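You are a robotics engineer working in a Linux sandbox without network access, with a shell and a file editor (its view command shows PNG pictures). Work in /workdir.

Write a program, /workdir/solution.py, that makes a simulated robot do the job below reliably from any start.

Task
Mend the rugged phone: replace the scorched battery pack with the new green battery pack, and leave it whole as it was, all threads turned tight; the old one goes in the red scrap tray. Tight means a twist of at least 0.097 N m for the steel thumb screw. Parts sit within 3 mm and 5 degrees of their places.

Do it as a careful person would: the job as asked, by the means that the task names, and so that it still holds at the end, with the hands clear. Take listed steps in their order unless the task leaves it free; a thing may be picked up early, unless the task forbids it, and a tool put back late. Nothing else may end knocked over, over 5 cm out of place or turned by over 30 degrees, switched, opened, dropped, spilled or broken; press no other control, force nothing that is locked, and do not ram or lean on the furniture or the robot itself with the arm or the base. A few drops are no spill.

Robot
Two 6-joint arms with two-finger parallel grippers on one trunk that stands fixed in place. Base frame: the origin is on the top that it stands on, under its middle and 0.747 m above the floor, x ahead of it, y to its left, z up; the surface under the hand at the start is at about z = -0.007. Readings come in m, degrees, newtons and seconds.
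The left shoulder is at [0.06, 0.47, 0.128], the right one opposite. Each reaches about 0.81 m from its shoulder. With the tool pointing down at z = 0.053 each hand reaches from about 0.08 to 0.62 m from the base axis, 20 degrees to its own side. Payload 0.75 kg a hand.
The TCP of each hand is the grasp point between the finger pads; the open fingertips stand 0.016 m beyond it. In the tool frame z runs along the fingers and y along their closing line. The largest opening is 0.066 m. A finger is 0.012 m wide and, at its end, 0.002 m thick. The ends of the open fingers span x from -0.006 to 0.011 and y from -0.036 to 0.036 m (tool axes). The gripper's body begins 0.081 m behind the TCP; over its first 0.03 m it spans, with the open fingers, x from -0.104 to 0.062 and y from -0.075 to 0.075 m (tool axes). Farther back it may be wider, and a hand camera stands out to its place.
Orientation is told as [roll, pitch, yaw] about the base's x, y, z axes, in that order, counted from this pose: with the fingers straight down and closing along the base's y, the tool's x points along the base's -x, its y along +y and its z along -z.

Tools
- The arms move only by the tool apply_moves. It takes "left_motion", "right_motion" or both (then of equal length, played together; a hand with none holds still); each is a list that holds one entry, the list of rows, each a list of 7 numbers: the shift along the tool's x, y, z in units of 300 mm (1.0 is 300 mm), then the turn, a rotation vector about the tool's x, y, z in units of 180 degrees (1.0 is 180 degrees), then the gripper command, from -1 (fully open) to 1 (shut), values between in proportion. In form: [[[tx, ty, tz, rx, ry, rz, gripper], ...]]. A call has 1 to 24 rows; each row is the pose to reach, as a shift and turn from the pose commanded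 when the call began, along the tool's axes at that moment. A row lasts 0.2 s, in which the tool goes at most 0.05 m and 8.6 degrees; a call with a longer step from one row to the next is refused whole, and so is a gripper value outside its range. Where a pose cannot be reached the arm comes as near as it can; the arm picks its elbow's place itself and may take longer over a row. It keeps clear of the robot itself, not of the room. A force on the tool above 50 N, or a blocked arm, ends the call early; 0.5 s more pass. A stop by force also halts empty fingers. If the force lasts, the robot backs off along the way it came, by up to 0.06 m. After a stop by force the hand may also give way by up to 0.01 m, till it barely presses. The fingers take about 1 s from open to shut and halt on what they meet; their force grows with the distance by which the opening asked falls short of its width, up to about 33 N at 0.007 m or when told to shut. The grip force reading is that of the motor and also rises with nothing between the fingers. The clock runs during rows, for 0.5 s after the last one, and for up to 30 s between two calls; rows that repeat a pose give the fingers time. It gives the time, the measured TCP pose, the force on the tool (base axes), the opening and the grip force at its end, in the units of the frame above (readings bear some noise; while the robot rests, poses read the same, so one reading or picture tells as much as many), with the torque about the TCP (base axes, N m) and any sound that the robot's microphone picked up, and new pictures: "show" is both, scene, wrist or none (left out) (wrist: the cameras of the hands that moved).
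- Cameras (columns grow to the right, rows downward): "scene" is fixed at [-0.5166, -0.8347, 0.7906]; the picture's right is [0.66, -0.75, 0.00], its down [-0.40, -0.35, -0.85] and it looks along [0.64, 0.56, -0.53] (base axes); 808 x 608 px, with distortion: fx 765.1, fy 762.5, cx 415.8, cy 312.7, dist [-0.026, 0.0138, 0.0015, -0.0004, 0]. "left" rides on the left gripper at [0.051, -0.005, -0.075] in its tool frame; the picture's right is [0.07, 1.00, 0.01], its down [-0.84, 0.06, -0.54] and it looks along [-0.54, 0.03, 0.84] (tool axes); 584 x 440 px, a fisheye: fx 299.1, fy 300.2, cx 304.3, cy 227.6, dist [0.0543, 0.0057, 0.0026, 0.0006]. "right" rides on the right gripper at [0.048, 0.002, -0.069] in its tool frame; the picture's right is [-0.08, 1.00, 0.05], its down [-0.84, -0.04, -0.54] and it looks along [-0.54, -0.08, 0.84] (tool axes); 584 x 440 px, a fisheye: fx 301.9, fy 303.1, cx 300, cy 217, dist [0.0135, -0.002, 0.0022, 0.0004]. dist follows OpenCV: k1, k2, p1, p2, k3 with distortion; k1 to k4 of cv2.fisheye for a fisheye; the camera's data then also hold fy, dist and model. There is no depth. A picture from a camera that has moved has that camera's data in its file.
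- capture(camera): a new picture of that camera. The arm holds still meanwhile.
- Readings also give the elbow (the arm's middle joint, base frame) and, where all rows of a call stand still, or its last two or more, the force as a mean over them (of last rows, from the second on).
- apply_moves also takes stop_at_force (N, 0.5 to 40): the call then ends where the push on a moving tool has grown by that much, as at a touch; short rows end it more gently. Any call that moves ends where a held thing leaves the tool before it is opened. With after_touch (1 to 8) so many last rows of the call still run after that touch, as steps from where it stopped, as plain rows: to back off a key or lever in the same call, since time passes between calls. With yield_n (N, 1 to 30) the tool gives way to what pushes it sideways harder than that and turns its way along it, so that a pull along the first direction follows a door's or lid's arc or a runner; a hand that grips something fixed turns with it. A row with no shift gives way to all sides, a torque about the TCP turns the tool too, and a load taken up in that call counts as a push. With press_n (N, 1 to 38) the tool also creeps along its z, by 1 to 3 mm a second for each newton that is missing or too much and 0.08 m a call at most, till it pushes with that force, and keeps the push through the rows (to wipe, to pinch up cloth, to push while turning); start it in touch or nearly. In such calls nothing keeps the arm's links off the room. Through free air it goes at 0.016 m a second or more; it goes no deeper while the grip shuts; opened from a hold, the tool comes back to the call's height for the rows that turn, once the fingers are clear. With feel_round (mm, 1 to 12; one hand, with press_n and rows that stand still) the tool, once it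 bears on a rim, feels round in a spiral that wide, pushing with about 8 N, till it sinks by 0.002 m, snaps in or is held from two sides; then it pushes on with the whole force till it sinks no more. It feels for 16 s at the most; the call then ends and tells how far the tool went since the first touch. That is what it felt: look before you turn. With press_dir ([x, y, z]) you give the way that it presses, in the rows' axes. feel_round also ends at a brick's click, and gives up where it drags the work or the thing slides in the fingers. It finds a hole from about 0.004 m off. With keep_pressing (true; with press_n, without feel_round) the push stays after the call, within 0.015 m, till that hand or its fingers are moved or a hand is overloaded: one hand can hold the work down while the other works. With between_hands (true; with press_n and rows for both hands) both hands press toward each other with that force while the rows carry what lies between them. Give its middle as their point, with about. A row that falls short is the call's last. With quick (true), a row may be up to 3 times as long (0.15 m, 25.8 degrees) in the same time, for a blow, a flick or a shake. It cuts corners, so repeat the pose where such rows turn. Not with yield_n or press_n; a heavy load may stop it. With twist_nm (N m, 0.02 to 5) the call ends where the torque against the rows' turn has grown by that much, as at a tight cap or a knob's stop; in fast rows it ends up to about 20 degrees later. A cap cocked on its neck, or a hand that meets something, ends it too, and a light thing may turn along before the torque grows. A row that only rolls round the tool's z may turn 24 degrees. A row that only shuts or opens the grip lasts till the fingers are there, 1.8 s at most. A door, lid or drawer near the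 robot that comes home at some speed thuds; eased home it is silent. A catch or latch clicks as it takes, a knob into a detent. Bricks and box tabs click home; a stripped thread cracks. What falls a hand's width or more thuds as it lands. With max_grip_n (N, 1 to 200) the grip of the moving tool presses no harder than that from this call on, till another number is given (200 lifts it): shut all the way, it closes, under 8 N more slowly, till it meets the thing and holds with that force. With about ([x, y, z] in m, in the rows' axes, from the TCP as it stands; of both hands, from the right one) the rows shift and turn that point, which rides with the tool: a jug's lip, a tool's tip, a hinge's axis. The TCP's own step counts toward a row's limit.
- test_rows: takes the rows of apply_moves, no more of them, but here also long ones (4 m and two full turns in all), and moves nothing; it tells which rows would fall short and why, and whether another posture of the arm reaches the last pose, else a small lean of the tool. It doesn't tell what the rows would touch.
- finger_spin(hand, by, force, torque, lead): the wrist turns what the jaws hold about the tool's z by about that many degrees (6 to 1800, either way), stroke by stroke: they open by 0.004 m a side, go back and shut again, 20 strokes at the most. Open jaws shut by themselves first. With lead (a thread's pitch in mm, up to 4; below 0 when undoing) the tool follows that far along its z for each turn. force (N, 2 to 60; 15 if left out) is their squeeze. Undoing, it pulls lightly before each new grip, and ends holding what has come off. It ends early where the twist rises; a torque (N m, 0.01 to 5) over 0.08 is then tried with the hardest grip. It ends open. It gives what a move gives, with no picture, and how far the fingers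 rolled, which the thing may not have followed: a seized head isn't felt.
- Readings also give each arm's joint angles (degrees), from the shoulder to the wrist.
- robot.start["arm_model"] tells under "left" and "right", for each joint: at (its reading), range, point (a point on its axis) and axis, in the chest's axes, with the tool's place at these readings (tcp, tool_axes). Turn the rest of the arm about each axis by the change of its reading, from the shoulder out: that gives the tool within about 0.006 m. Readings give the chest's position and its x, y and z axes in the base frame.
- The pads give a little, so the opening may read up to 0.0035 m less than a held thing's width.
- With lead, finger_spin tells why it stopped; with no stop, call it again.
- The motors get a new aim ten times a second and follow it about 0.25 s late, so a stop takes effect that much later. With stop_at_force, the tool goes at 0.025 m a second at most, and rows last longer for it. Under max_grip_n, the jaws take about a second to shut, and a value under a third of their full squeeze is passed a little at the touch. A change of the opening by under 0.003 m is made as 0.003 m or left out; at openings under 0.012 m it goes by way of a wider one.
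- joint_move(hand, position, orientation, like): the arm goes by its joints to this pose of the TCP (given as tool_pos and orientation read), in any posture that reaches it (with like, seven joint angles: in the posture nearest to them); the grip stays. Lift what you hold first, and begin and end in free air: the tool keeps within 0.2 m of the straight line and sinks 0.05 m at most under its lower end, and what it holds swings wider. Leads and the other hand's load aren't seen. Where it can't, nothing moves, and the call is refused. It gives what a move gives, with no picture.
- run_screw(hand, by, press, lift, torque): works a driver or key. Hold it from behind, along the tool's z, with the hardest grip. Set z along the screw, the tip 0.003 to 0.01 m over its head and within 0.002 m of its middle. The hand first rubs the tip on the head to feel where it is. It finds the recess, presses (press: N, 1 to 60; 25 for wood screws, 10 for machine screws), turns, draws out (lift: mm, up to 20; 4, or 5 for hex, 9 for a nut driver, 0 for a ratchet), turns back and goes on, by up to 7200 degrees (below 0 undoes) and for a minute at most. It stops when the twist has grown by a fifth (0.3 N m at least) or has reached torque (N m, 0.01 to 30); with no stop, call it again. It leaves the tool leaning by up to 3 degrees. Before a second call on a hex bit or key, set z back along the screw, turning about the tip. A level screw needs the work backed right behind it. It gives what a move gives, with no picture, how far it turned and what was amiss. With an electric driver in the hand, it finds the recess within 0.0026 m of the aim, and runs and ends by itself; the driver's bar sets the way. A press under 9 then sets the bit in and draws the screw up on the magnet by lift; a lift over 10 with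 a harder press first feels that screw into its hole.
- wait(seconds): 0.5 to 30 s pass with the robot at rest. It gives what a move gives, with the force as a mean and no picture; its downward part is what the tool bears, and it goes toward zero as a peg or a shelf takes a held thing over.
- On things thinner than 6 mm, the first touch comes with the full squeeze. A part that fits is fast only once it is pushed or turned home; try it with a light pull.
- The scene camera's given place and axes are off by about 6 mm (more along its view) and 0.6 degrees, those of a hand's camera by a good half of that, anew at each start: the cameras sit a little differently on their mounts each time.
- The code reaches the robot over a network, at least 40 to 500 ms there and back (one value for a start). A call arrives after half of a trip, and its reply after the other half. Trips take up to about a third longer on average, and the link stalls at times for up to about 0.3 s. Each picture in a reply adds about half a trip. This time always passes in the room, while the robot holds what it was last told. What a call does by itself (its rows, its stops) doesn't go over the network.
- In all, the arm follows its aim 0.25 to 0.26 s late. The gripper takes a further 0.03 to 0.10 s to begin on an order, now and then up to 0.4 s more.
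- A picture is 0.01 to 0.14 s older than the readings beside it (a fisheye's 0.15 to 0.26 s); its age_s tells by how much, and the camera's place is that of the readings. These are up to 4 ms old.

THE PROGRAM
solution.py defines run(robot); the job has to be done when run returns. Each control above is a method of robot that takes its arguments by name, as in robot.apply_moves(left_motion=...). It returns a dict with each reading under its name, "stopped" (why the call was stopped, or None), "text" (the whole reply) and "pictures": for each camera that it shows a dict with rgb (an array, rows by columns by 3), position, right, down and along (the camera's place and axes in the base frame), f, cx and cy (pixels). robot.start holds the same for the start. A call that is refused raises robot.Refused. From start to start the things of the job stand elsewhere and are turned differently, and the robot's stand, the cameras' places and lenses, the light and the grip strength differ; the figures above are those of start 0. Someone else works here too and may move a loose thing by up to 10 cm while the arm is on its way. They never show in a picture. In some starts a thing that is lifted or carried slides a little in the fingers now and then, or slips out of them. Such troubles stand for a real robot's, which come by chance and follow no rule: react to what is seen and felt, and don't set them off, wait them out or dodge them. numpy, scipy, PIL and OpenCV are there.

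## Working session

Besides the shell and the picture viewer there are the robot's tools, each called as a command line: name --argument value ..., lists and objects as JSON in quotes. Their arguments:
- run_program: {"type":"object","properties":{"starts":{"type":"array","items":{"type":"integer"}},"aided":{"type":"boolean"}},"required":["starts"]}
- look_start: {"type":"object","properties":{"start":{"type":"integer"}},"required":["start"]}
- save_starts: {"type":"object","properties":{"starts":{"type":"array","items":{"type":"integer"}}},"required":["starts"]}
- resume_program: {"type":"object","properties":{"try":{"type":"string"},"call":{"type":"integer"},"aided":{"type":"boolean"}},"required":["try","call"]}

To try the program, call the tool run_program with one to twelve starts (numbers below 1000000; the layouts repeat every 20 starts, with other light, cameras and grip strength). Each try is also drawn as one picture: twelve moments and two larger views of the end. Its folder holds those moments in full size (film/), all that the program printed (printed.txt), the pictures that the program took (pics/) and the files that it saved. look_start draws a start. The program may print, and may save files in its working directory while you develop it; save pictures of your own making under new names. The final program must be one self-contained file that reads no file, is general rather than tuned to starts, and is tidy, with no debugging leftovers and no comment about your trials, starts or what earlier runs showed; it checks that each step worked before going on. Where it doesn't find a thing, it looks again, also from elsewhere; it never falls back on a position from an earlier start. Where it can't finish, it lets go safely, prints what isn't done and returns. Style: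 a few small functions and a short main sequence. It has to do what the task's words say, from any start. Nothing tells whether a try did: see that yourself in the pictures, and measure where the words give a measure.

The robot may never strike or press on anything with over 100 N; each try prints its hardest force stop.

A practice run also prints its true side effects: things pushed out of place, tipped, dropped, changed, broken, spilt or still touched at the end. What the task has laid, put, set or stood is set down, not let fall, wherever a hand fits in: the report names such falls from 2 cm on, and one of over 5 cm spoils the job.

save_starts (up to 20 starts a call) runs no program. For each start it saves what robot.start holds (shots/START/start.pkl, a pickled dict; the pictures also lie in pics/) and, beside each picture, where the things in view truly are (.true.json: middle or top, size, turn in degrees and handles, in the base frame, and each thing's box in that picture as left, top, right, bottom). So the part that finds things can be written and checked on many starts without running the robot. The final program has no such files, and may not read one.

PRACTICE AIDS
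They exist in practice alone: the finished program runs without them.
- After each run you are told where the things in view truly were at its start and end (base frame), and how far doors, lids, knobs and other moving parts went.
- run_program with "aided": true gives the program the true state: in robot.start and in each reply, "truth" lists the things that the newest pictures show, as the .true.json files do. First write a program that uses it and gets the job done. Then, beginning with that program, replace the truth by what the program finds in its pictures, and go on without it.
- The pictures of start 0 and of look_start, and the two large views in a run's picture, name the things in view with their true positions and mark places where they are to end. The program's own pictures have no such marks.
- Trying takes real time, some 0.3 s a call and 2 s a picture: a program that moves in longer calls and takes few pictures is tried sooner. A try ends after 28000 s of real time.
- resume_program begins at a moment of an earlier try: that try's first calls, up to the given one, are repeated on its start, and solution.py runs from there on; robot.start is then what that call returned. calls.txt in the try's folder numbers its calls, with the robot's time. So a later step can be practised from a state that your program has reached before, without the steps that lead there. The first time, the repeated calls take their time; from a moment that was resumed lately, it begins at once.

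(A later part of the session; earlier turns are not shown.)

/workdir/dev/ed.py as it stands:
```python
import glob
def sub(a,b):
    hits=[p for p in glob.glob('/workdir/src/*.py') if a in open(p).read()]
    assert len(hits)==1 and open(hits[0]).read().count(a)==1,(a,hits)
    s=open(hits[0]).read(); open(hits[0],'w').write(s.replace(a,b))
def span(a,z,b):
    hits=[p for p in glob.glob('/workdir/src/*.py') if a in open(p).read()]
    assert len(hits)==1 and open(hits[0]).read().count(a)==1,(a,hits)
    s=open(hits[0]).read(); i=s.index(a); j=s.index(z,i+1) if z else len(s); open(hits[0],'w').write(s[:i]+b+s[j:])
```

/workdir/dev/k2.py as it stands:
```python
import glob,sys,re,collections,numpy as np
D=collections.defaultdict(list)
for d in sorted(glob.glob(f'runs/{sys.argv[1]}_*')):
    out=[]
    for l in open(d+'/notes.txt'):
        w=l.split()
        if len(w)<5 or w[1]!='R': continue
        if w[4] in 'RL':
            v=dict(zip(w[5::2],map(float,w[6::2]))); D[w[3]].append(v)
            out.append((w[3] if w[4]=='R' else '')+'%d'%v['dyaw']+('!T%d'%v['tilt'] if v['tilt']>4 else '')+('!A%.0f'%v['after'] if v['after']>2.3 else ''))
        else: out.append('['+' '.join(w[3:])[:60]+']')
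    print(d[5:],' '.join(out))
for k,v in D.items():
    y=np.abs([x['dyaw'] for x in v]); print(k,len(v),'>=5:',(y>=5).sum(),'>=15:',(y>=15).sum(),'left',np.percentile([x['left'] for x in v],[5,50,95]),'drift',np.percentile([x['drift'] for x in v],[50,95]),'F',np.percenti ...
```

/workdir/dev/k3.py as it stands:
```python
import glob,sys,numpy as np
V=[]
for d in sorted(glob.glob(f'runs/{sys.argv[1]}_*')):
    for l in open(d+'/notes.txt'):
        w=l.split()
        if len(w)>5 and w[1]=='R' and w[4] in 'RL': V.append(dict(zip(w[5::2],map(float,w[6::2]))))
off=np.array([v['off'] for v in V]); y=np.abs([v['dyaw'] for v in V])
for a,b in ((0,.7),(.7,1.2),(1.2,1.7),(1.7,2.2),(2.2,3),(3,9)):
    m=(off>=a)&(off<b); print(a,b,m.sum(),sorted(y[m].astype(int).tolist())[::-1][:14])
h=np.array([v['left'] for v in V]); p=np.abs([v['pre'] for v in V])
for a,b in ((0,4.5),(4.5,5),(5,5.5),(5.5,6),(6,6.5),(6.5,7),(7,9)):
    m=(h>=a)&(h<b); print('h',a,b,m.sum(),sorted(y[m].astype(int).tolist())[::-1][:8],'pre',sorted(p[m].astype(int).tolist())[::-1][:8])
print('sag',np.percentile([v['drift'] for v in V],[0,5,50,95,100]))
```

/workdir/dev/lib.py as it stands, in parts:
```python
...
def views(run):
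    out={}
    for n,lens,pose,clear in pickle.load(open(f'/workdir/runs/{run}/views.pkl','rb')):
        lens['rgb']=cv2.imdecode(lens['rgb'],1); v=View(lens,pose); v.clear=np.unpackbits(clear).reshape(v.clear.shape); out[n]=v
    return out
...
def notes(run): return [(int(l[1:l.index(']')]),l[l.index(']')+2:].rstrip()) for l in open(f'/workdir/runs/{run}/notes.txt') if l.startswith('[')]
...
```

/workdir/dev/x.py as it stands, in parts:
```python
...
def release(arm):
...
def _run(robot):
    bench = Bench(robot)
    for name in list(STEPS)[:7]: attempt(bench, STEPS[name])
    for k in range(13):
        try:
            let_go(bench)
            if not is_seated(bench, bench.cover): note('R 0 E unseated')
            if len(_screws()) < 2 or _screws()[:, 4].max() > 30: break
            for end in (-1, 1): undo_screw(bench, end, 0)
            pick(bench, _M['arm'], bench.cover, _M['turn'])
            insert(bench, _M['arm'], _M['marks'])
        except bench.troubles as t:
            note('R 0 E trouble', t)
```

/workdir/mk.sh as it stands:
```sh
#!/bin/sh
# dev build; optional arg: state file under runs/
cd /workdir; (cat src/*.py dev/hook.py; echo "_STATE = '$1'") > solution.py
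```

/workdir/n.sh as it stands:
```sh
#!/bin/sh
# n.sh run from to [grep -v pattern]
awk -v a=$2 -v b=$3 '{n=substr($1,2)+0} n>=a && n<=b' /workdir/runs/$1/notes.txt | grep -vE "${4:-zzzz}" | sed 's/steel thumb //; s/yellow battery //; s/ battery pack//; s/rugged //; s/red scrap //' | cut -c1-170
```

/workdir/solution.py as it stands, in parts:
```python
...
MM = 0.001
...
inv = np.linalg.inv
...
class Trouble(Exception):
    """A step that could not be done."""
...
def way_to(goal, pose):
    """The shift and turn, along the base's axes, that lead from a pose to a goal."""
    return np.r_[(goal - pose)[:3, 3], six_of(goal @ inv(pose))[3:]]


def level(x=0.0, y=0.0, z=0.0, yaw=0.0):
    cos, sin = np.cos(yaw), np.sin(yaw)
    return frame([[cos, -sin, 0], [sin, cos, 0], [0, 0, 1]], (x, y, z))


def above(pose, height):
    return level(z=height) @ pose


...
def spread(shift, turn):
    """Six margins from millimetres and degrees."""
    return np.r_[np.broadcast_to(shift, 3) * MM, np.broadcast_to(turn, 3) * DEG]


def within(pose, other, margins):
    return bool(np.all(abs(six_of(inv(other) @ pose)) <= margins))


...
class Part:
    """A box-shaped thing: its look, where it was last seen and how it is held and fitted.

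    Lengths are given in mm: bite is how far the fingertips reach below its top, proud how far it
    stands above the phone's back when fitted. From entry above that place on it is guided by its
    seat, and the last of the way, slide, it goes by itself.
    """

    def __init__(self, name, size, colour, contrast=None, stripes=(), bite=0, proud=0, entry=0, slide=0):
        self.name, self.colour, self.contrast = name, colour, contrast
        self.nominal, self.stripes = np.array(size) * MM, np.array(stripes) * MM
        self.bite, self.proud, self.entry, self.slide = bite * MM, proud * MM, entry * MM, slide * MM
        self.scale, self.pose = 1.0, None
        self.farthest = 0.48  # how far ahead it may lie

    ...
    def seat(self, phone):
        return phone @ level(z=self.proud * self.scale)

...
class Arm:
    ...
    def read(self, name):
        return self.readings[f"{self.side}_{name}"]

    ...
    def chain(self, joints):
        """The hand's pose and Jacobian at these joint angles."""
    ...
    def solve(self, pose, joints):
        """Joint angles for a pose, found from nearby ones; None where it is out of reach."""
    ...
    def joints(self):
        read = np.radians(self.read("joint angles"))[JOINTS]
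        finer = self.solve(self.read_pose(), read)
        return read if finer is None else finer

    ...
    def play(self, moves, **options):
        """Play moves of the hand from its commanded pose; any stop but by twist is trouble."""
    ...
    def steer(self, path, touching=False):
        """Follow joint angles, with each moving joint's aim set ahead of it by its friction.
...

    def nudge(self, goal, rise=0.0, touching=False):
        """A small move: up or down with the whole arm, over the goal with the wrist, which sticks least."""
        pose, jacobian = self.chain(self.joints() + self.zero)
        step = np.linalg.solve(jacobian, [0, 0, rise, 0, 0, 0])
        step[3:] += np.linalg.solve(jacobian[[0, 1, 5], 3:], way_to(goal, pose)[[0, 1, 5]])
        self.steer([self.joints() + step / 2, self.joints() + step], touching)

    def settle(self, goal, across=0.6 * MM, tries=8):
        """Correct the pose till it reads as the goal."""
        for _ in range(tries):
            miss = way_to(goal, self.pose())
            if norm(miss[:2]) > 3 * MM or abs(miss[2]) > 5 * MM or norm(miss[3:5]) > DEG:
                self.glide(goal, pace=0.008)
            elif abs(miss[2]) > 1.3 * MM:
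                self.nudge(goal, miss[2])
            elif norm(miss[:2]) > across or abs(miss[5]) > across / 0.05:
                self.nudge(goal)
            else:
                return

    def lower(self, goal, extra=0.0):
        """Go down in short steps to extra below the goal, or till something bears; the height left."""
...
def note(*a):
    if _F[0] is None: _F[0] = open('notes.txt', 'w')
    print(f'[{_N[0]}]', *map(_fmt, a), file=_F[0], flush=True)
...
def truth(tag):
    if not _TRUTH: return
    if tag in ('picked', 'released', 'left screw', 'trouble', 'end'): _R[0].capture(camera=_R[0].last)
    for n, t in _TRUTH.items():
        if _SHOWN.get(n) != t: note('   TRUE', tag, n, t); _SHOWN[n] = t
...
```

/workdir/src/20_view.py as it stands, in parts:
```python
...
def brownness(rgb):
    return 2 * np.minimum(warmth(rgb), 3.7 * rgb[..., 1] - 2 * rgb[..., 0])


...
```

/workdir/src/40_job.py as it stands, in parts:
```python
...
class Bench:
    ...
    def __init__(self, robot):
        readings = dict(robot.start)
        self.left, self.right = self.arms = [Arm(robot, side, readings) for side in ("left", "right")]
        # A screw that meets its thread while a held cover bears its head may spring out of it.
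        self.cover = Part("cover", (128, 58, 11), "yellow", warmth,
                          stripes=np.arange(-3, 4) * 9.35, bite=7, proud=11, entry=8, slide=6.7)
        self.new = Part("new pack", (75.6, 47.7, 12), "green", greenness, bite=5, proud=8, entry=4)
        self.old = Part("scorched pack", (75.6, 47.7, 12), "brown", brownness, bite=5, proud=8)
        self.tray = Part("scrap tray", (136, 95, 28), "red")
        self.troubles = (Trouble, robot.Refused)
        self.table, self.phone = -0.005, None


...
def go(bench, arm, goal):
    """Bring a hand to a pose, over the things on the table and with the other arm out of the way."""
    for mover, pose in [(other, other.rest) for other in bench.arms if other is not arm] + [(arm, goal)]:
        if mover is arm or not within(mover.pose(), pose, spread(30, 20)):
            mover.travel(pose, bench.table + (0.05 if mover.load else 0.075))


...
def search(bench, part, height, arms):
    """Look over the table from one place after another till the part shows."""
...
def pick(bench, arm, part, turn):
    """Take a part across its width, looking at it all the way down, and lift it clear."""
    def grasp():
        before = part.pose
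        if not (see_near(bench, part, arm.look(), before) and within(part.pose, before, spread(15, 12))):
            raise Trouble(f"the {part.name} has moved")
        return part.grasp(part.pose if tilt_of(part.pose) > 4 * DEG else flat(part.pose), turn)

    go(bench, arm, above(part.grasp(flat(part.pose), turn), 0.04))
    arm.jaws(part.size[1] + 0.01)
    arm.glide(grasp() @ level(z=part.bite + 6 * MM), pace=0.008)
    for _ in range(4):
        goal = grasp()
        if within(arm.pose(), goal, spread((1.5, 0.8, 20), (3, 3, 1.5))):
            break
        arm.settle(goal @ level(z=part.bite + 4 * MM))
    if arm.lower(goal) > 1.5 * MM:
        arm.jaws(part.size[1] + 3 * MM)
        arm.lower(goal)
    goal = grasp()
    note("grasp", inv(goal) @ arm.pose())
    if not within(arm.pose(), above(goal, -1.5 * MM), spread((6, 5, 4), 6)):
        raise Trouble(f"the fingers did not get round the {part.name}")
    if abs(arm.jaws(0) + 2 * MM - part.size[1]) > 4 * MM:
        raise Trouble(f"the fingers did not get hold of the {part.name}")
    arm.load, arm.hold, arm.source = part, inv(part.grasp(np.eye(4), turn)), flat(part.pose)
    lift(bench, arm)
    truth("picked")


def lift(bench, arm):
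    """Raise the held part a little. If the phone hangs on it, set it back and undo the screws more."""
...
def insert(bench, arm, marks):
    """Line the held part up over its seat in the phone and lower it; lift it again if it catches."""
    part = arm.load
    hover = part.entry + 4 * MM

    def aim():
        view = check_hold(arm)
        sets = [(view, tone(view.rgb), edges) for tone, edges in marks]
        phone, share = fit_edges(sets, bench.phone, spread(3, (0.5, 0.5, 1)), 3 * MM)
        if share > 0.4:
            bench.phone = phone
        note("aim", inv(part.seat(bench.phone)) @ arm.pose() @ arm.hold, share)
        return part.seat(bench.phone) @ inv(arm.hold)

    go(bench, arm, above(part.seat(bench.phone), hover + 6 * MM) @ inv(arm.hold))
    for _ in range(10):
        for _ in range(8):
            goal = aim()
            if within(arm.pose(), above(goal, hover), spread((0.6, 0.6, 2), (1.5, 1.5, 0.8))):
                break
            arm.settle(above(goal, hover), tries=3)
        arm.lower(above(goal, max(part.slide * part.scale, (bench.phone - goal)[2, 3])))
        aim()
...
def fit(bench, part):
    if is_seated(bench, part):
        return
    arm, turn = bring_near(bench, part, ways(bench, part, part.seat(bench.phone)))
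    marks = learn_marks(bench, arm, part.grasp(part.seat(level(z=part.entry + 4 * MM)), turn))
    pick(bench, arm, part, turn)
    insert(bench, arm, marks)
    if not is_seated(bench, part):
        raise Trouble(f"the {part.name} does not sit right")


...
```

```bash
cd /workdir && cp -r src old/src_ctx5 && cat > /tmp/e.py <<'E'
exec(open('/workdir/dev/ed.py').read())
span('''    def nudge(self, goal, rise=0.0, touching=False):''','''    def settle(''','''    def step_to(self, goal, rise):
        """A small joint move: up or down with the whole arm, over the goal with the wrist, which sticks least."""
        pose, jacobian = self.chain(self.joints() + self.zero)
        step = np.linalg.solve(jacobian, [0, 0, rise, 0, 0, 0])
        step[3:] += np.linalg.solve(jacobian[[0, 1, 5], 3:], way_to(goal, pose)[[0, 1, 5]])
        return step

    def nudge(self, goal, rise=0.0, touching=False):
        step = self.step_to(goal, rise)
        self.steer([self.joints() + step / 2, self.joints() + step], touching)

    def creep(self, goal):
        """After a move down, go on by a hair with the lead that the joints have; True if the hand sank."""
        before, aimed, step = self.pose(), self.joints() + self.lead, self.step_to(goal, -0.7 * MM)
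        self.play([inv(self.chain(aimed)[0]) @ self.chain(aimed + step)[0]] * 2)
        self.lead = aimed + step - self.joints()
        return (before - self.pose())[2, 3] > 0.3 * MM

''')
span('''    go(bench, arm, above(part.seat(bench.phone), hover + 6 * MM)''','''        lift(bench, arm)
    raise Trouble(f"the {part.name} does not go''','''    def line_up():
        for _ in range(8):
            hover = above(aim(), part.hover)
            if within(arm.pose(), hover, spread((1, 1, 2), (1.2, 1.2, 1))):
                break
            arm.settle(hover, tries=3)
        arm.nudge(hover, -1.5 * MM)

    def enters():
        stalls = 0
        for _ in range(18):
            goal = aim()
            clearance = (arm.pose() - goal)[2, 3] - part.entry * part.scale
            if clearance < -1.1 * MM or stalls == 3:
                break
            stalls += not arm.creep(goal) and clearance < MM
        note("rim", clearance / MM, stalls)
        truth("lowered")
        return clearance < -1.1 * MM

    go(bench, arm, above(part.seat(bench.phone), part.hover + 6 * MM) @ inv(arm.hold))
    for _ in range(10):
        line_up()
        if enters():
            # The cover slides home by itself: a screw may spring out if it meets its thread under a held cover.
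            if part is not bench.cover:
                arm.lower(aim())
            return release(arm)
''')
sub('''    hover = part.entry + 4 * MM

''','''
''')
sub('''level(z=part.entry + 4 * MM)''','''level(z=part.hover - MM)''')
sub('''        # A screw that meets its thread while a held cover bears its head may spring out of it.
''','')
sub(', entry=8, slide=6.7)',', entry=8)')
sub('''it is guided by its
    seat, and the last of the way, slide, it goes by itself.
''','''its seat guides it.
''')
sub(', entry=0, slide=0):',', entry=0):')
sub('self.entry, self.slide = bite * MM, proud * MM, entry * MM, slide * MM','self.entry, self.hover = np.array([bite, proud, entry, entry + 5]) * MM')
sub('in the phone and lower it; lift','in the phone and ease it in; lift')
E
python /tmp/e.py && sed -n '/^def insert/,/^def bring_near/p' src/40_job.py && sed -i 's/range(13)/range(8)/' dev/x.py && ./mk.sh && cat dev/x.py >> solution.py && python -c "import solution"
```

```text
def insert(bench, arm, marks):
    """Line the held part up over its seat in the phone and ease it in; lift it again if it catches."""
    part = arm.load

    def aim():
        view = check_hold(arm)
        sets = [(view, tone(view.rgb), edges) for tone, edges in marks]
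        phone, share = fit_edges(sets, bench.phone, spread(3, (0.5, 0.5, 1)), 3 * MM)
        if share > 0.4:
            bench.phone = phone
        note("aim", inv(part.seat(bench.phone)) @ arm.pose() @ arm.hold, share)
        return part.seat(bench.phone) @ inv(arm.hold)

    def line_up():
        for _ in range(8):
            hover = above(aim(), part.hover)
            if within(arm.pose(), hover, spread((1, 1, 2), (1.2, 1.2, 1))):
                break
            arm.settle(hover, tries=3)
        arm.nudge(hover, -1.5 * MM)

    def enters():
        stalls = 0
        for _ in range(18):
            goal = aim()
            clearance = (arm.pose() - goal)[2, 3] - part.entry * part.scale
            if clearance < -1.1 * MM or stalls == 3:
                break
            stalls += not arm.creep(goal) and clearance < MM
        note("rim", clearance / MM, stalls)
        truth("lowered")
        return clearance < -1.1 * MM

    go(bench, arm, above(part.seat(bench.phone), part.hover + 6 * MM) @ inv(arm.hold))
    for _ in range(10):
        line_up()
        if enters():
            # The cover slides home by itself: a screw may spring out if it meets its thread under a held cover.
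            if part is not bench.cover:
                arm.lower(aim())
            return release(arm)
        lift(bench, arm)
    raise Trouble(f"the {part.name} does not go into its seat")


def bring_near(bench, part, wanted):
```

run_program --starts '[200,206,209,215,3,8,9,16]' --aided true

```text
start 200: the program ran to its end; ended at 1821 s after 1199 calls; force stops 0; side effects: none; picture: runs/043_start200/film.png
truly, at the start (base frame, m): new green battery pack middle [0.296, 0.003, -0.001], turned -43.0 degrees; yellow battery cover middle [0.327, -0.174, 0.02], turned -95.0 degrees; steel thumb screw middle [0.331, -0.122, 0.023], turned 157.0 degrees; steel thumb screw middle [0.322, -0.225, 0.024], turned -164.0 degrees; red scrap tray top [0.287, -0.411, -0.003], turned -88.0 degrees; screenless blue phone middle [0.412, 0.459, 0.014], turned -137.0 degrees; ribbed parts rest middle [0.446, 0.423, 0.001], turned -137.0 degrees; leaflet middle [0.485, -0.27, 0.123], turned -98.0 degrees; new white screen middle [0.476, 0.39, 0.011], turned -137.0 degrees; red scrap tray middle [0.287, -0.411, 0.007], turned -88.0 degrees; red press pad middle [0.292, 0.616, -0.002], turned -87.0 degrees; leaflet middle [0.655, 0.663, 0.123], turned -95.0 degrees; rugged phone middle [0.328, -0.162, 0.008], turned -95.0 degrees; black pressure bar middle [0.287, 0.81, -0.002], turned -97.0 degrees
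truly, at the end (base frame, m): new green battery pack middle [0.326, -0.174, 0.016], turned -95.0 degrees; yellow battery cover middle [0.325, -0.175, 0.02], turned -95.0 degrees; steel thumb screw middle [0.331, -0.123, 0.027], turned 14.0 degrees; steel thumb screw middle [0.322, -0.226, 0.027], turned -150.0 degrees; scorched battery pack middle [0.29, -0.412, 0.003], turned -91.0 degrees; red scrap tray top [0.287, -0.411, -0.003], turned -88.0 degrees; rugged phone middle [0.327, -0.163, 0.008], turned -95.0 degrees; leaflet middle [0.485, -0.27, 0.123], turned -98.0 degrees; red scrap tray middle [0.287, -0.411, 0.007], turned -88.0 degrees; screenless blue phone middle [0.412, 0.459, 0.014], turned -137.0 degrees; ribbed parts rest middle [0.446, 0.423, 0.001], turned -137.0 degrees; new white screen middle [0.476, 0.39, 0.011], turned -137.0 degrees; red press pad middle [0.292, 0.616, -0.002], turned -87.0 degrees

start 206: the program ran to its end; ended at 1977 s after 1528 calls; force stops 0; side effects: none; picture: runs/043_start206/film.png
truly, at the start (base frame, m): new green battery pack middle [0.101, 0.222, 0.005], turned 63.0 degrees; yellow battery cover middle [0.299, -0.01, 0.027], turned -84.0 degrees; steel thumb screw middle [0.293, 0.046, 0.032], turned 139.0 degrees; steel thumb screw middle [0.305, -0.066, 0.031], turned -5.0 degrees; red scrap tray top [0.294, -0.252, 0.002], turned -71.0 degrees; rugged phone middle [0.298, 0.003, 0.014], turned -84.0 degrees; red scrap tray middle [0.294, -0.252, 0.012], turned -71.0 degrees; leaflet middle [0.521, -0.068, 0.124], turned -77.0 degrees
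truly, at the end (base frame, m): yellow battery cover middle [0.299, -0.01, 0.027], turned -84.0 degrees; steel thumb screw middle [0.293, 0.046, 0.034], turned 79.0 degrees; steel thumb screw middle [0.304, -0.066, 0.034], turned -78.0 degrees; scorched battery pack middle [0.295, -0.252, 0.008], turned -70.0 degrees; red scrap tray top [0.294, -0.252, 0.002], turned -71.0 degrees; rugged phone middle [0.298, 0.003, 0.014], turned -84.0 degrees; leaflet middle [0.521, -0.068, 0.124], turned -77.0 degrees; screenless blue phone middle [0.241, 0.522, 0.022], turned -46.0 degrees; red scrap tray middle [0.294, -0.252, 0.012], turned -71.0 degrees; ribbed parts rest middle [0.275, 0.555, 0.008], turned -46.0 degrees; new white screen middle [0.306, 0.585, 0.019], turned -46.0 degrees; red press pad middle [0.075, 0.677, 0.003], turned -122.0 degrees
Trouble: the scorched pack is not in the tray
Trouble: the scorched pack has moved
Trouble: the scorched pack has moved
Trouble: the scorched pack has moved
Trouble: the scorched pack has moved
Trouble: the scorched pack has moved

start 209: the program ran to its end; ended at 1741 s after 1356 calls; force stops 0; side effects: none; picture: runs/043_start209/film.png
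truly, at the start (base frame, m): new green battery pack middle [0.223, 0.171, 0.003], turned 99.0 degrees; yellow battery cover middle [0.358, 0.06, 0.023], turned -83.0 degrees; steel thumb screw middle [0.353, 0.109, 0.025], turned -83.0 degrees; steel thumb screw middle [0.364, 0.011, 0.027], turned -34.0 degrees; red scrap tray top [0.382, -0.156, 0.001], turned -83.0 degrees; leaflet middle [0.544, 0.212, 0.135], turned -73.0 degrees; rugged phone middle [0.357, 0.071, 0.011], turned -83.0 degrees; red scrap tray middle [0.382, -0.156, 0.011], turned -83.0 degrees; screenless blue phone middle [0.228, 0.594, 0.019], turned -74.0 degrees; new white screen middle [0.322, 0.621, 0.017], turned -74.0 degrees; ribbed parts rest middle [0.278, 0.608, 0.006], turned -74.0 degrees
truly, at the end (base frame, m): yellow battery cover middle [0.357, 0.061, 0.023], turned -83.0 degrees; steel thumb screw middle [0.352, 0.109, 0.03], turned -98.0 degrees; steel thumb screw middle [0.364, 0.011, 0.03], turned -49.0 degrees; scorched battery pack middle [0.382, -0.152, 0.006], turned -82.0 degrees; red scrap tray top [0.383, -0.155, 0.001], turned -83.0 degrees; rugged phone middle [0.357, 0.071, 0.011], turned -83.0 degrees; red scrap tray middle [0.383, -0.155, 0.011], turned -83.0 degrees; leaflet middle [0.544, 0.212, 0.135], turned -73.0 degrees

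start 215: the program ran to its end; ended at 1850 s after 1393 calls; force stops 0; side effects: none; picture: runs/043_start215/film.png
truly, at the start (base frame, m): new green battery pack middle [0.133, 0.108, 0.002], turned 122.0 degrees; yellow battery cover middle [0.362, 0.046, 0.023], turned -96.0 degrees; steel thumb screw middle [0.367, 0.095, 0.026], turned 125.0 degrees; steel thumb screw middle [0.357, -0.004, 0.026], turned 175.0 degrees; red scrap tray top [0.324, -0.187, 0.001], turned -83.0 degrees; rugged phone middle [0.363, 0.057, 0.011], turned -96.0 degrees; red scrap tray middle [0.324, -0.187, 0.011], turned -83.0 degrees; leaflet middle [0.58, 0.044, 0.13], turned -91.0 degrees
truly, at the end (base frame, m): yellow battery cover middle [0.361, 0.047, 0.023], turned -96.0 degrees; steel thumb screw middle [0.367, 0.095, 0.028], turned 65.0 degrees; steel thumb screw middle [0.357, -0.003, 0.028], turned 174.0 degrees; scorched battery pack middle [0.325, -0.186, 0.006], turned -82.0 degrees; red scrap tray top [0.324, -0.187, 0.001], turned -83.0 degrees; rugged phone middle [0.363, 0.057, 0.011], turned -95.0 degrees; leaflet middle [0.58, 0.044, 0.13], turned -91.0 degrees; red scrap tray middle [0.324, -0.187, 0.011], turned -83.0 degrees

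start 3: the program ran to its end; ended at 1797 s after 1311 calls; force stops 0; side effects: none; picture: runs/043_start3/film.png
truly, at the start (base frame, m): new green battery pack middle [0.368, 0.026, 0.003], turned 19.0 degrees; yellow battery cover middle [0.301, -0.12, 0.024], turned -93.0 degrees; steel thumb screw middle [0.304, -0.068, 0.028], turned -10.0 degrees; steel thumb screw middle [0.299, -0.171, 0.027], turned 38.0 degrees; red scrap tray top [0.254, -0.348, 0.001], turned -100.0 degrees; rugged phone middle [0.302, -0.108, 0.012], turned -93.0 degrees; leaflet middle [0.541, -0.051, 0.139], turned -94.0 degrees; red scrap tray middle [0.254, -0.348, 0.012], turned -100.0 degrees
truly, at the end (base frame, m): new green battery pack middle [0.301, -0.119, 0.021], turned -92.0 degrees; yellow battery cover middle [0.301, -0.119, 0.024], turned -92.0 degrees; steel thumb screw middle [0.303, -0.068, 0.03], turned -32.0 degrees; steel thumb screw middle [0.299, -0.171, 0.03], turned 39.0 degrees; scorched battery pack middle [0.256, -0.345, 0.007], turned -102.0 degrees; red scrap tray top [0.254, -0.348, 0.001], turned -100.0 degrees; rugged phone middle [0.302, -0.108, 0.012], turned -93.0 degrees; screenless blue phone middle [0.315, 0.48, 0.021], turned -69.0 degrees; leaflet middle [0.541, -0.051, 0.139], turned -94.0 degrees; red scrap tray middle [0.254, -0.348, 0.012], turned -100.0 degrees; ribbed parts rest middle [0.362, 0.498, 0.007], turned -69.0 degrees; new white screen middle [0.403, 0.514, 0.018], turned -69.0 degrees; red press pad middle [0.19, 0.636, 0.002], turned -143.0 degrees

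start 8: the program ran to its end; ended at 1980 s after 1509 calls; force stops 0; side effects: none; picture: runs/043_start8/film.png
truly, at the start (base frame, m): new green battery pack middle [0.242, 0.271, 0.002], turned 103.0 degrees; yellow battery cover middle [0.298, 0.057, 0.022], turned -83.0 degrees; steel thumb screw middle [0.292, 0.107, 0.025], turned 172.0 degrees; steel thumb screw middle [0.304, 0.006, 0.025], turned -83.0 degrees; red scrap tray top [0.312, -0.171, 0.0], turned -75.0 degrees; red scrap tray middle [0.312, -0.171, 0.01], turned -75.0 degrees; rugged phone middle [0.296, 0.068, 0.01], turned -83.0 degrees; leaflet middle [0.518, 0.16, 0.12], turned -84.0 degrees
truly, at the end (base frame, m): yellow battery cover middle [0.298, 0.058, 0.022], turned -83.0 degrees; steel thumb screw middle [0.292, 0.108, 0.029], turned -74.0 degrees; steel thumb screw middle [0.304, 0.006, 0.029], turned 44.0 degrees; scorched battery pack middle [0.314, -0.165, 0.006], turned -74.0 degrees; red scrap tray top [0.312, -0.171, 0.0], turned -75.0 degrees; rugged phone middle [0.296, 0.068, 0.01], turned -83.0 degrees; leaflet middle [0.518, 0.16, 0.12], turned -84.0 degrees; red scrap tray middle [0.312, -0.171, 0.01], turned -75.0 degrees
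Trouble: stopped in row 8 (left hand): the held thing left the tool; the commanded pose is now the measured one

start 9: the program ran to its end; ended at 2185 s after 1374 calls; force stops 0; side effects: none; picture: runs/043_start9/film.png
truly, at the start (base frame, m): new green battery pack middle [0.223, 0.171, 0.003], turned 99.0 degrees; yellow battery cover middle [0.358, 0.06, 0.023], turned -83.0 degrees; steel thumb screw middle [0.353, 0.109, 0.025], turned -83.0 degrees; steel thumb screw middle [0.364, 0.01, 0.027], turned -34.0 degrees; red scrap tray top [0.382, -0.156, 0.001], turned -83.0 degrees; red scrap tray middle [0.382, -0.156, 0.011], turned -83.0 degrees; rugged phone middle [0.357, 0.071, 0.011], turned -83.0 degrees; leaflet middle [0.544, 0.212, 0.135], turned -73.0 degrees
truly, at the end (base frame, m): yellow battery cover middle [0.358, 0.059, 0.023], turned -83.0 degrees; steel thumb screw middle [0.352, 0.109, 0.03], turned 111.0 degrees; steel thumb screw middle [0.364, 0.011, 0.03], turned -39.0 degrees; scorched battery pack middle [0.383, -0.152, 0.006], turned -82.0 degrees; red scrap tray top [0.382, -0.156, 0.001], turned -83.0 degrees; rugged phone middle [0.357, 0.071, 0.011], turned -83.0 degrees; red scrap tray middle [0.382, -0.156, 0.011], turned -83.0 degrees; leaflet middle [0.544, 0.212, 0.135], turned -73.0 degrees

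start 16: the program ran to its end; ended at 2037 s after 1341 calls; force stops 0; side effects: none; picture: runs/043_start16/film.png
truly, at the start (base frame, m): new green battery pack middle [0.227, -0.173, 0.005], turned 105.0 degrees; yellow battery cover middle [0.323, -0.151, 0.026], turned -93.0 degrees; steel thumb screw middle [0.326, -0.1, 0.029], turned -111.0 degrees; steel thumb screw middle [0.32, -0.202, 0.029], turned -118.0 degrees; red scrap tray top [0.28, -0.38, 0.003], turned -113.0 degrees; new white screen middle [0.357, 0.473, 0.018], turned -53.0 degrees; ribbed parts rest middle [0.322, 0.446, 0.008], turned -53.0 degrees; screenless blue phone middle [0.283, 0.417, 0.02], turned -53.0 degrees; red scrap tray middle [0.28, -0.38, 0.014], turned -113.0 degrees; red press pad middle [0.272, 0.641, 0.004], turned -120.0 degrees; leaflet middle [0.623, 0.696, 0.122], turned -93.0 degrees; rugged phone middle [0.324, -0.139, 0.014], turned -93.0 degrees; leaflet middle [0.532, -0.085, 0.122], turned -98.0 degrees
truly, at the end (base frame, m): new green battery pack middle [0.323, -0.15, 0.023], turned -93.0 degrees; yellow battery cover middle [0.322, -0.151, 0.026], turned -93.0 degrees; steel thumb screw middle [0.325, -0.099, 0.033], turned -123.0 degrees; steel thumb screw middle [0.32, -0.202, 0.033], turned -117.0 degrees; scorched battery pack middle [0.284, -0.381, 0.009], turned 66.0 degrees; red scrap tray top [0.28, -0.38, 0.003], turned -113.0 degrees; rugged phone middle [0.323, -0.139, 0.014], turned -93.0 degrees; screenless blue phone middle [0.283, 0.417, 0.02], turned -53.0 degrees; leaflet middle [0.532, -0.085, 0.122], turned -98.0 degrees; ribbed parts rest middle [0.322, 0.446, 0.008], turned -53.0 degrees;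 new white screen middle [0.357, 0.473, 0.018], turned -53.0 degrees; red scrap tray middle [0.28, -0.38, 0.014], turned -113.0 degrees; red press pad middle [0.272, 0.641, 0.004], turned -120.0 degrees
```

```bash
cd /workdir; python dev/k2.py 043; python dev/k3.py 043; for r in runs/043_*; do echo "$r: $(grep -E ' rim ' $r/notes.txt | awk '{printf "%.1f/%s ", $3, $4}')"; done; grep -n TROUBLE runs/043_start206/notes.txt runs/043_start8/notes.txt | cut -c1-120
```

```text
043_start16 E0 0 E0 0 E-7!T15 0 E0 0 E0 0 E0 1 E0 0 E0 0 E0 0
043_start200 E0 0 E0 0 E0 0 E-1 0 E0 0 [E trouble stopped in row 1 (right hand): the held thing left] E0 0 E0 0 E0 0
043_start206 E-2 10 E-14 -3 E-1 3 E-13 -2 E0 0 E0 -2 [E covtilt 2] E0 0!A4 [E unseated] [E trouble stopped in row 3 (left hand): the held thing left ] [E unseated] E0 0
043_start209 E0 0 E5 -4 E0 0 E1 0 E0 0 E2 1 E-1 0 E0 0 E0 0
043_start215 E2 -1 E0 0 E-5 3 E-11 -6 E-5 4 E0 0 E0 1 E-1!T15 1 E0 0
043_start3 E7 12!T14 E0 0 E-1 0 E6 1 E2 0 E13 -4 E0 -1 E0 0 E2 1
043_start8 E-1 0 E0 0 E0 -1 E3 5 E0 1 E0 5 E0 0 [E trouble stopped in row 2 (left hand): the held thing left ] [E unseated] [E trouble the phone still hung on the cover]
043_start9 E0 0 E0 -1 E0 0 E0 0 E14 22 E1 0 E0 -1 E0 -1 E0 0
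E 136 >=5: 17 >=15: 1 left [4.2   6.1   7.125] drift [0.  1.2] F [31. 98.]
0 0.7 53 [11, 7, 5, 3, 2, 1, 1, 1, 1, 1, 1, 1, 1, 1]
0.7 1.2 41 [12, 6, 5, 4, 4, 1, 1, 1, 1, 1, 1, 0, 0, 0]
1.2 1.7 17 [6, 5, 3, 2, 2, 1, 1, 1, 1, 1, 0, 0, 0, 0]
1.7 2.2 11 [13, 13, 3, 2, 2, 0, 0, 0, 0, 0, 0]
2.2 3 8 [14, 5, 5, 4, 3, 2, 2, 0]
3 9 6 [22, 14, 10, 7, 0, 0]
h 0 4.5 12 [0, 0, 0, 0, 0, 0, 0, 0] pre [6, 5, 3, 2, 1, 1, 1, 1]
h 4.5 5 21 [1, 1, 1, 0, 0, 0, 0, 0] pre [67, 61, 23, 17, 10, 6, 5, 4]
h 5 5.5 5 [1, 1, 0, 0, 0] pre [58, 21, 5, 1, 0]
h 5.5 6 20 [14, 5, 3, 1, 1, 1, 1, 0] pre [48, 15, 12, 9, 6, 4, 2, 1]
h 6 6.5 34 [22, 14, 13, 11, 10, 7, 5, 4] pre [177, 43, 9, 9, 4, 3, 2, 1]
h 6.5 7 28 [13, 12, 7, 5, 5, 5, 4, 3] pre [2, 1, 1, 1, 1, 1, 1, 0]
h 7 9 16 [6, 6, 2, 2, 2, 2, 1, 1] pre [5, 4, 1, 1, 1, 1, 1, 1]
sag [-2.  -1.1  0.   1.2  1.6]
runs/043_start16: -1.2/1 -1.6/0 -2.5/1 -0.2/3 -1.6/1 -0.1/3 -2.0/2 -1.7/1 0.0/3 0.1/3 0.7/3 -1.5/0 -2.9/2 -3.4/2 -3.5/0 
runs/043_start200: -1.4/0 -2.7/0 -3.0/1 -3.8/1 -2.4/0 -1.7/0 -1.3/3 -2.8/1 -2.9/0 
runs/043_start206: -2.5/1 -1.5/0 -2.2/2 -0.2/3 -1.9/1 -0.1/3 -1.9/1 -0.2/3 0.5/3 -1.3/2 -1.1/0 0.0/3 0.8/3 -2.5/0 -3.8/2 
runs/043_start209: -1.2/1 -3.1/2 -1.4/0 -2.7/0 0.4/3 -1.3/1 -2.7/1 -1.3/1 -1.7/1 -3.6/0 -2.3/1 
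runs/043_start215: -1.7/0 -1.2/1 -1.5/1 -1.1/1 -1.4/0 -1.5/1 -3.9/1 -2.8/1 -2.1/1 -2.1/1 
runs/043_start3: -2.6/1 -1.4/2 -1.2/2 -1.3/1 -1.2/0 -1.8/1 -1.6/1 -1.3/0 -1.4/0 -1.3/0 
runs/043_start8: -1.8/1 -2.1/1 -1.2/0 -3.2/1 -1.8/0 -1.7/1 -1.9/1 -0.1/3 -1.7/0 
runs/043_start9: -1.7/1 -2.3/2 -2.3/1 -1.1/2 -2.3/0 0.5/3 -1.9/0 -2.5/2 -1.5/2 -2.0/0 -0.1/3 -2.2/0 
runs/043_start206/notes.txt:143:[341] TROUBLE the scorched pack is not in the tray
runs/043_start206/notes.txt:152:[378] TROUBLE the scorched pack has moved
runs/043_start206/notes.txt:157:[388] TROUBLE the scorched pack has moved
runs/043_start206/notes.txt:162:[398] TROUBLE the scorched pack has moved
runs/043_start206/notes.txt:167:[408] TROUBLE the scorched pack has moved
runs/043_start206/notes.txt:172:[418] TROUBLE the scorched pack has moved
runs/043_start8/notes.txt:249:[529] TROUBLE stopped in row 8 (left hand): the held thing left the tool; the commanded po
```

```bash
cd /workdir; ./n.sh 043_start206 322 440 'hold' | head -70
```

```text
[326]    TRUE released scorched [(0.295, -0.252, 0.008, -70.0, 0)]
[329] see scrap tray <296.0 -256.5 25.0|0.0 0.0 110.0> score 0.5432 share 1
[331] see scorched pack <298.1 -257.6 16.4|1.5 0.4 109.7> score 0.3828 share 0.5714
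[333] see scorched pack <296.3 -258.5 21.8|-1.8 -0.6 109.5> score 0.4083 share 0.5268
[335] see scorched pack <178.2 -156.9 51.7|4.6 1.6 96.4> score 0.3074 share 0.9821
[337] see scorched pack <277.5 -243.4 58.3|-0.9 1.2 107.8> score 0.356 share 0.9012
[339] see scorched pack <297.0 -274.2 91.9|2.7 12.8 110.1> score 0.4231 share 0.7679
[341] see scorched pack <296.2 -272.4 81.5|2.5 14.6 110.2> score 0.3489 share 0.8125
[341] scrapped? <-15.0 5.2 56.5|2.5 14.6 0.2>
[341] TROUBLE the scorched pack is not in the tray
[346] see scrap tray <296.5 -256.0 25.0|0.0 0.0 110.0> score 0.5524 share 1
[348] see scorched pack <295.6 -271.7 77.5|2.0 14.0 110.1> score 0.3711 share 0.8393
[348] scrapped? <-14.5 6.2 52.5|2.0 14.0 0.1>
[351] see scorched pack <305.6 -282.5 79.2|1.6 6.7 109.6> score 0.3582 share 0.7768
[353] see scorched pack <299.8 -285.3 72.2|2.2 6.5 109.6> score 0.2931 share 0.6964
[360] see scorched pack <301.9 -282.1 82.6|1.4 4.7 110.2> score 0.3081 share 0.7619
[369] see scorched pack <303.4 -284.8 86.5|0.6 2.5 109.2> score 0.2664 share 0.8214
[378] see scorched pack <311.4 -288.8 86.5|0.0 0.0 109.1> score 0.2277 share 1
[378] TROUBLE the scorched pack has moved
[383] see scrap tray <297.0 -257.0 25.0|0.0 0.0 110.0> score 0.539 share 1
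[385] see scorched pack <308.0 -290.4 107.9|2.6 11.6 110.0> score 0.293 share 0.7768
[385] scrapped? <-35.2 1.1 82.9|2.6 11.6 0.0>
[388] see scorched pack <307.0 -306.4 107.9|0.0 0.0 109.5> score 0.2353 share 1
[388] TROUBLE the scorched pack has moved
[393] see scrap tray <296.0 -256.5 25.0|0.0 0.0 110.0> score 0.5463 share 1
[395] see scorched pack <311.7 -297.0 119.4|1.4 7.6 109.3> score 0.2901 share 0.8393
[395] scrapped? <-43.4 -0.9 94.5|1.4 7.6 -0.7>
[398] see scorched pack <316.7 -298.0 119.4|0.0 0.0 109.1> score 0.2079 share 1
[398] TROUBLE the scorched pack has moved
[403] see scrap tray <296.5 -256.0 25.0|0.0 0.0 110.0> score 0.5465 share 1
[405] see scorched pack <312.6 -299.3 124.5|1.2 8.0 109.0> score 0.2577 share 0.8482
[405] scrapped? <-46.2 -0.3 99.5|1.2 8.0 -1.0>
[408] see scorched pack <317.6 -301.8 124.5|0.0 0.0 108.8> score 0.1942 share 1
[408] TROUBLE the scorched pack has moved
[413] see scrap tray <297.0 -257.0 25.0|0.0 0.0 110.0> score 0.5282 share 1
[415] see scorched pack <312.3 -300.4 127.6|1.0 8.0 108.8> score 0.2516 share 0.8571
[415] scrapped? <-46.0 0.5 102.6|1.0 8.0 -1.2>
[418] see scorched pack <317.3 -301.4 127.6|0.0 0.0 108.7> score 0.1897 share 1
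[418] TROUBLE the scorched pack has moved
[423] see scrap tray <296.0 -256.5 25.0|0.0 0.0 110.0> score 0.5452 share 1
[425] see scorched pack <306.8 -305.9 127.6|0.0 0.0 108.7> score 0.2457 share 1
[427] see scorched pack <295.6 -258.5 22.0|-2.4 0.8 109.9> score 0.4926 share 0.6518
[429] see scorched pack <297.7 -258.0 19.3|0.5 1.9 109.3> score 0.4174 share 0.625
[429] scrapped? <-2.0 -1.1 -5.7|0.5 1.9 -0.7>
[432] see new pack <104.0 219.2 9.7|-0.0 0.1 63.2> score 0.8633 share 1
[432] ink -3.393 9.17
[435] phone <300.3 -13.6 20.6|-0.3 0.3 95.8> 0.9577
[437] phone <300.2 -13.8 21.0|-0.5 0.3 95.8> 0.9402
[438] phone <300.2 -13.9 21.4|-0.5 0.3 95.8> 0.9231
```

```bash
cd /workdir && cat > dev/k5.py <<'E'
import glob,sys,re,numpy as np
def P(l): return np.array(list(map(float,re.search(r'<(.*?)>',l).group(1).replace('|',' ').split())))
for d in sorted(glob.glob(f'runs/{sys.argv[1]}')):
    L=[l for l in open(d+'/notes.txt') if re.match(r'\[\d+\] +(aim|rim) ',l)]
    print(d); seq=[]
    for l in L:
        if ' rim ' in l:
            print(' ',l.split()[0],' '.join('%.1f'%p[2] for p in seq[-9:]),'| xy',' '.join('%.1f,%.1f'%tuple(p[:2]) for p in seq[-3:]),'|',seq[-1][3:],l.split()[-1]); seq=[]
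        else: seq.append(P(l))
E
python dev/k5.py '043_start20[06]'; python dev/k5.py 043_start16
```

```text
runs/043_start200
  [395] 6.8 6.2 5.8 5.2 4.5 3.9 3.7 3.2 2.5 | xy -0.0,-0.7 0.6,-0.9 0.3,0.4 | [-0.4  0.4 -0. ] 0
  [460] 13.4 11.8 10.7 9.4 9.2 9.0 7.7 7.0 5.0 | xy -0.7,0.6 -0.5,-0.7 -0.3,-0.3 | [ 0.1  0.9 -0.6] 0
  [556] 14.0 11.3 10.6 9.1 8.6 8.3 8.3 6.8 4.8 | xy 0.4,-0.3 -0.4,0.3 -0.7,0.6 | [ 0.2  0.4 -0. ] 1
  [652] 13.2 11.8 9.1 9.1 8.6 8.2 7.9 7.6 4.0 | xy 0.2,-0.1 0.2,-0.1 0.0,0.6 | [-0.9  0.7  0.7] 1
  [742] 17.0 12.2 11.9 11.2 10.6 8.6 7.3 5.4 | xy -1.1,0.5 0.2,-0.5 -1.1,0.7 | [ 0.5  1.1 -0. ] 0
  [855] 10.8 10.4 9.8 9.0 9.2 8.9 8.3 7.4 6.1 | xy 0.3,0.9 -0.1,0.8 -0.1,-0.4 | [-0.8  0.4  0.2] 0
  [1017] 12.9 11.2 10.0 9.2 8.7 8.4 7.1 6.8 6.5 | xy -0.5,0.9 0.5,0.2 0.3,0.3 | [ 0.7  0.4 -0.1] 3
  [1104] 17.4 14.9 11.7 11.0 10.0 9.3 8.3 8.1 5.0 | xy -0.8,0.8 -0.1,0.5 -0.2,0.9 | [-1.  -0.5  0. ] 1
  [1193] 13.8 10.9 10.2 10.2 9.9 9.4 8.2 6.9 4.9 | xy -0.2,0.5 -0.5,0.9 -0.6,1.1 | [-0.5  0.5 -0.1] 0
runs/043_start206
  [491] 15.8 10.2 7.8 6.9 6.9 6.1 5.0 4.4 1.8 | xy 0.4,-0.3 -0.0,0.4 -0.6,-0.2 | [ 0.4 -0.3  0.1] 1
  [565] 11.8 11.4 10.1 9.8 9.7 9.0 8.1 7.9 7.1 | xy 1.2,-0.5 0.5,0.2 -0.1,0.8 | [-0.4  0.2 -0. ] 0
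  [675] 11.9 11.9 11.7 11.2 9.6 9.0 8.9 8.8 6.3 | xy 0.4,-0.3 0.4,0.1 -0.2,0.6 | [-0.6  0.4 -0.2] 2
  [779] 12.6 11.1 10.8 10.8 10.0 8.6 8.4 8.3 8.4 | xy 0.3,-0.4 -0.3,0.6 -0.1,0.4 | [-0.5 -0.1  0.1] 3
  [821] 12.2 12.2 11.4 10.7 10.8 9.0 7.8 7.9 6.7 | xy 0.2,-0.5 0.3,-0.6 -0.2,0.2 | [-0.1 -0.3 -0.1] 1
  [920] 10.9 10.9 10.3 10.3 9.1 9.0 8.5 8.5 8.5 | xy 0.6,-1.4 0.4,-0.8 0.4,-0.7 | [ 0.1  0.  -0. ] 3
  [968] 11.4 11.4 11.2 11.2 10.4 8.3 8.3 8.1 6.6 | xy -0.2,1.0 -0.7,-0.4 -0.7,-0.0 | [-0.5 -0.1  0.1] 1
  [1074] 11.9 10.6 9.6 9.2 9.0 8.4 8.4 8.4 8.4 | xy 0.1,-0.4 0.1,-0.3 0.1,-0.3 | [ 0.1 -0.4  0.1] 3
  [1096] 19.7 12.1 13.6 11.0 9.2 9.0 9.0 9.0 | xy -1.0,0.3 0.5,-0.5 0.7,-0.6 | [ 0.2 -0.2 -0. ] 3
  [1122] 13.2 12.8 11.3 10.3 9.3 8.5 8.6 8.6 7.3 | xy -0.5,-0.8 -0.4,-0.5 0.3,1.4 | [0.6 0.2 0.1] 2
  [1214] 18.0 14.2 14.2 12.7 11.2 10.8 10.1 9.0 7.5 | xy -0.6,-0.6 0.5,-0.1 -0.0,0.6 | [-0.8 -0.  -0.2] 0
  [1310] 11.7 11.1 11.0 10.4 10.1 8.7 8.7 8.7 8.6 | xy -0.6,-0.2 -0.5,-0.3 0.3,-0.6 | [-0.1 -0.2 -0.1] 3
  [1332] 17.8 13.9 13.0 9.5 9.8 9.2 9.2 9.3 | xy 1.1,-2.2 -0.4,-0.2 0.4,0.8 | [-0.  -0.3  0.2] 3
  [1348] 20.6 15.1 12.1 11.1 9.1 6.1 | xy -0.2,0.1 -0.4,0.4 0.4,0.3 | [0.6 0.9 0.1] 0
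  [1522] 10.8 10.9 10.5 10.0 8.6 8.6 8.6 8.0 4.7 | xy 0.2,0.1 0.8,-0.2 0.2,-0.0 | [ 0.4  0.2 -0.1] 2
runs/043_start16
  [383] 17.3 8.6 8.5 6.5 5.9 3.9 3.8 3.5 2.6 | xy 0.4,-0.3 -0.1,-0.3 -0.2,-0.2 | [ 0.6  0.6 -0.1] 1
  [450] 12.6 11.1 10.7 9.1 9.1 8.7 7.7 7.2 6.2 | xy 0.2,-0.1 -0.0,0.0 -0.2,0.1 | [ 0.3  0.6 -0. ] 0
  [544] 13.6 11.7 10.6 9.1 8.9 8.6 8.6 8.2 5.3 | xy 0.1,0.4 0.1,0.4 -0.7,0.4 | [ 0.   0.7 -0.7] 1
  [636] 14.3 12.1 11.5 9.4 9.4 7.8 7.8 7.6 7.5 | xy -0.1,0.0 0.1,-0.1 0.8,-0.6 | [0.4 0.4 0.2] 3
  [664] 10.0 9.5 9.5 9.2 9.0 8.6 7.1 6.7 6.1 | xy -0.3,0.6 0.6,-0.0 0.4,-0.1 | [ 0.4 -0.3  0.2] 1
  [776] 13.1 11.2 9.4 8.5 8.5 8.1 7.9 7.6 7.6 | xy 0.1,-0.5 -0.2,0.7 -0.4,0.6 | [-0.  -0.3  0.1] 3
  [799] 20.2 13.8 10.8 9.2 8.6 8.2 8.1 7.5 5.7 | xy 0.9,-0.9 -1.2,0.9 0.4,-0.1 | [0.4 1.  0.2] 2
  [894] 11.0 10.6 9.9 10.0 8.2 8.2 7.4 6.8 6.1 | xy 0.3,-0.3 0.1,-0.1 -0.3,0.1 | [-0.2 -0.1 -0.4] 1
  [978] 19.2 12.0 8.6 8.3 7.9 7.8 7.8 | xy 0.3,-0.3 0.6,-0.4 0.6,-0.3 | [0.1 0.2 0. ] 3
  [1001] 18.0 12.9 11.9 9.7 8.6 8.6 7.9 7.9 7.9 | xy 0.2,-0.4 0.3,-0.1 0.3,-0.1 | [ 0.1  0.2 -0.1] 3
  [1029] 10.6 10.6 9.4 9.4 9.0 8.7 8.6 8.5 8.4 | xy 0.3,-0.2 0.1,-0.2 -0.0,-0.4 | [-0.5 -0.5 -0.1] 3
  [1056] 11.5 10.6 9.6 9.2 9.2 9.2 8.0 6.8 6.3 | xy -0.1,0.4 0.4,-1.2 0.2,0.0 | [-0.1 -0.7 -0.2] 0
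  [1145] 20.3 12.2 10.2 9.1 8.1 8.1 7.5 7.5 4.8 | xy 0.2,0.2 0.2,0.2 -0.7,0.3 | [0.2 0.7 0.2] 2
  [1240] 10.6 10.5 9.0 8.3 8.3 7.5 7.5 6.8 4.4 | xy 0.5,0.2 0.0,0.5 -0.4,-0.6 | [-0.3  0.3 -0.1] 2
  [1335] 11.3 10.3 10.1 9.4 9.1 7.9 7.6 6.7 4.2 | xy -0.1,-0.0 0.0,0.6 0.0,0.3 | [ 0.2 -0.3  0.1] 0
```

```bash
cd /workdir && cat dev/lib.py; cat > /tmp/v.py <<'E'
exec(open('/workdir/dev/lib.py').read())
V=views('043_start206')
import inspect
print(type(V), list(V)[:3] if isinstance(V,dict) else None)
v=V[331]; w=V[335]
def g(a): return np.dstack([np.clip(a*2+128,0,255)]*3)
im=np.vstack([np.hstack([v.rgb,g(brownness(v.rgb))]),np.hstack([w.rgb,g(brownness(w.rgb))])])
cv2.imwrite('pics/m.png',np.uint8(np.clip(im,0,255))[...,::-1])
E
python /tmp/v.py
```

```text
import glob, pickle, sys
for f in sorted(glob.glob('/workdir/src/*.py')): exec(open(f).read())
np.set_printoptions(precision=4, suppress=True, linewidth=200)
def _fmt(a):
    if isinstance(a, np.ndarray) and a.shape == (4, 4):
        return '<%.1f %.1f %.1f|%.1f %.1f %.1f>' % (*a[:3, 3] * 1000, *Rotation.from_matrix(a[:3, :3]).as_euler('xyz', degrees=True))
    if isinstance(a, (float, np.floating)): return '%.4g' % a
    return str(a)
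def note(*a): print(*map(_fmt,a))
def keep(*a): pass
def save(f,img): cv2.imwrite('/workdir/pics/'+f,np.clip(img[...,::-1] if img.ndim==3 else img,0,255).astype(np.uint8))
def views(run):
    out={}
    for n,lens,pose,clear in pickle.load(open(f'/workdir/runs/{run}/views.pkl','rb')):
        lens['rgb']=cv2.imdecode(lens['rgb'],1); v=View(lens,pose); v.clear=np.unpackbits(clear).reshape(v.clear.shape); out[n]=v
    return out
def sheet(imgs,cols,scale=.66,f='m.png'):
    t=[]
    for k,im in imgs:
        im=np.clip(im if im.ndim==3 else np.repeat(im[...,None],3,2),0,255).astype(np.uint8); im=cv2.resize(im,(int(584*scale),int(440*scale)),interpolation=cv2.INTER_AREA if scale<1 else cv2.INTER_CUBIC); cv2.putText(im,str(k),(3,14),0,.5,(255,0,255),1); t.append(im)
    t+=[t[0]*0]*(-len(t)%cols); save(f,np.vstack([np.hstack(t[i:i+cols]) for i in range(0,len(t),cols)]))
class _Rb: start=pickle.load(open('/workdir/shots/0/start.pkl','rb')); Refused=KeyError
import re
def parse_pose(s):
    v=[float(x) for x in re.search(r'<(.*?)>',s).group(1).replace('|',' ').split()]
    return frame(Rotation.from_euler('xyz',v[3:],degrees=True).as_matrix(),np.array(v[:3])*MM)
def notes(run): return [(int(l[1:l.index(']')]),l[l.index(']')+2:].rstrip()) for l in open(f'/workdir/runs/{run}/notes.txt') if l.startswith('[')]
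def cal(run):
    l=[l for n,l in notes(run) if l.startswith('cal ')][-1]; return parse_pose(l),float(l.split('>')[1].split()[0])
def crop(v,pose,edges,size=(584,440),img=None,margin=15):
    p=v.project(carry(pose,edges[:,:3])); lo,hi=p.min(0)-margin,p.max(0)+margin; k=min(np.array(size)/(hi-lo))
    im=cv2.warpAffine(v.rgb if img is None else np.repeat(img[...,None],3,2),np.array([[k,0,-k*lo[0]],[0,k,-k*lo[1]]]),size,flags=cv2.INTER_CUBIC)
    for q in (p-lo)*k: cv2.circle(im,tuple(int(round(x)) for x in q),1,(255,0,255),-1)
    return im
<class 'dict'> [14, 16, 18]
```

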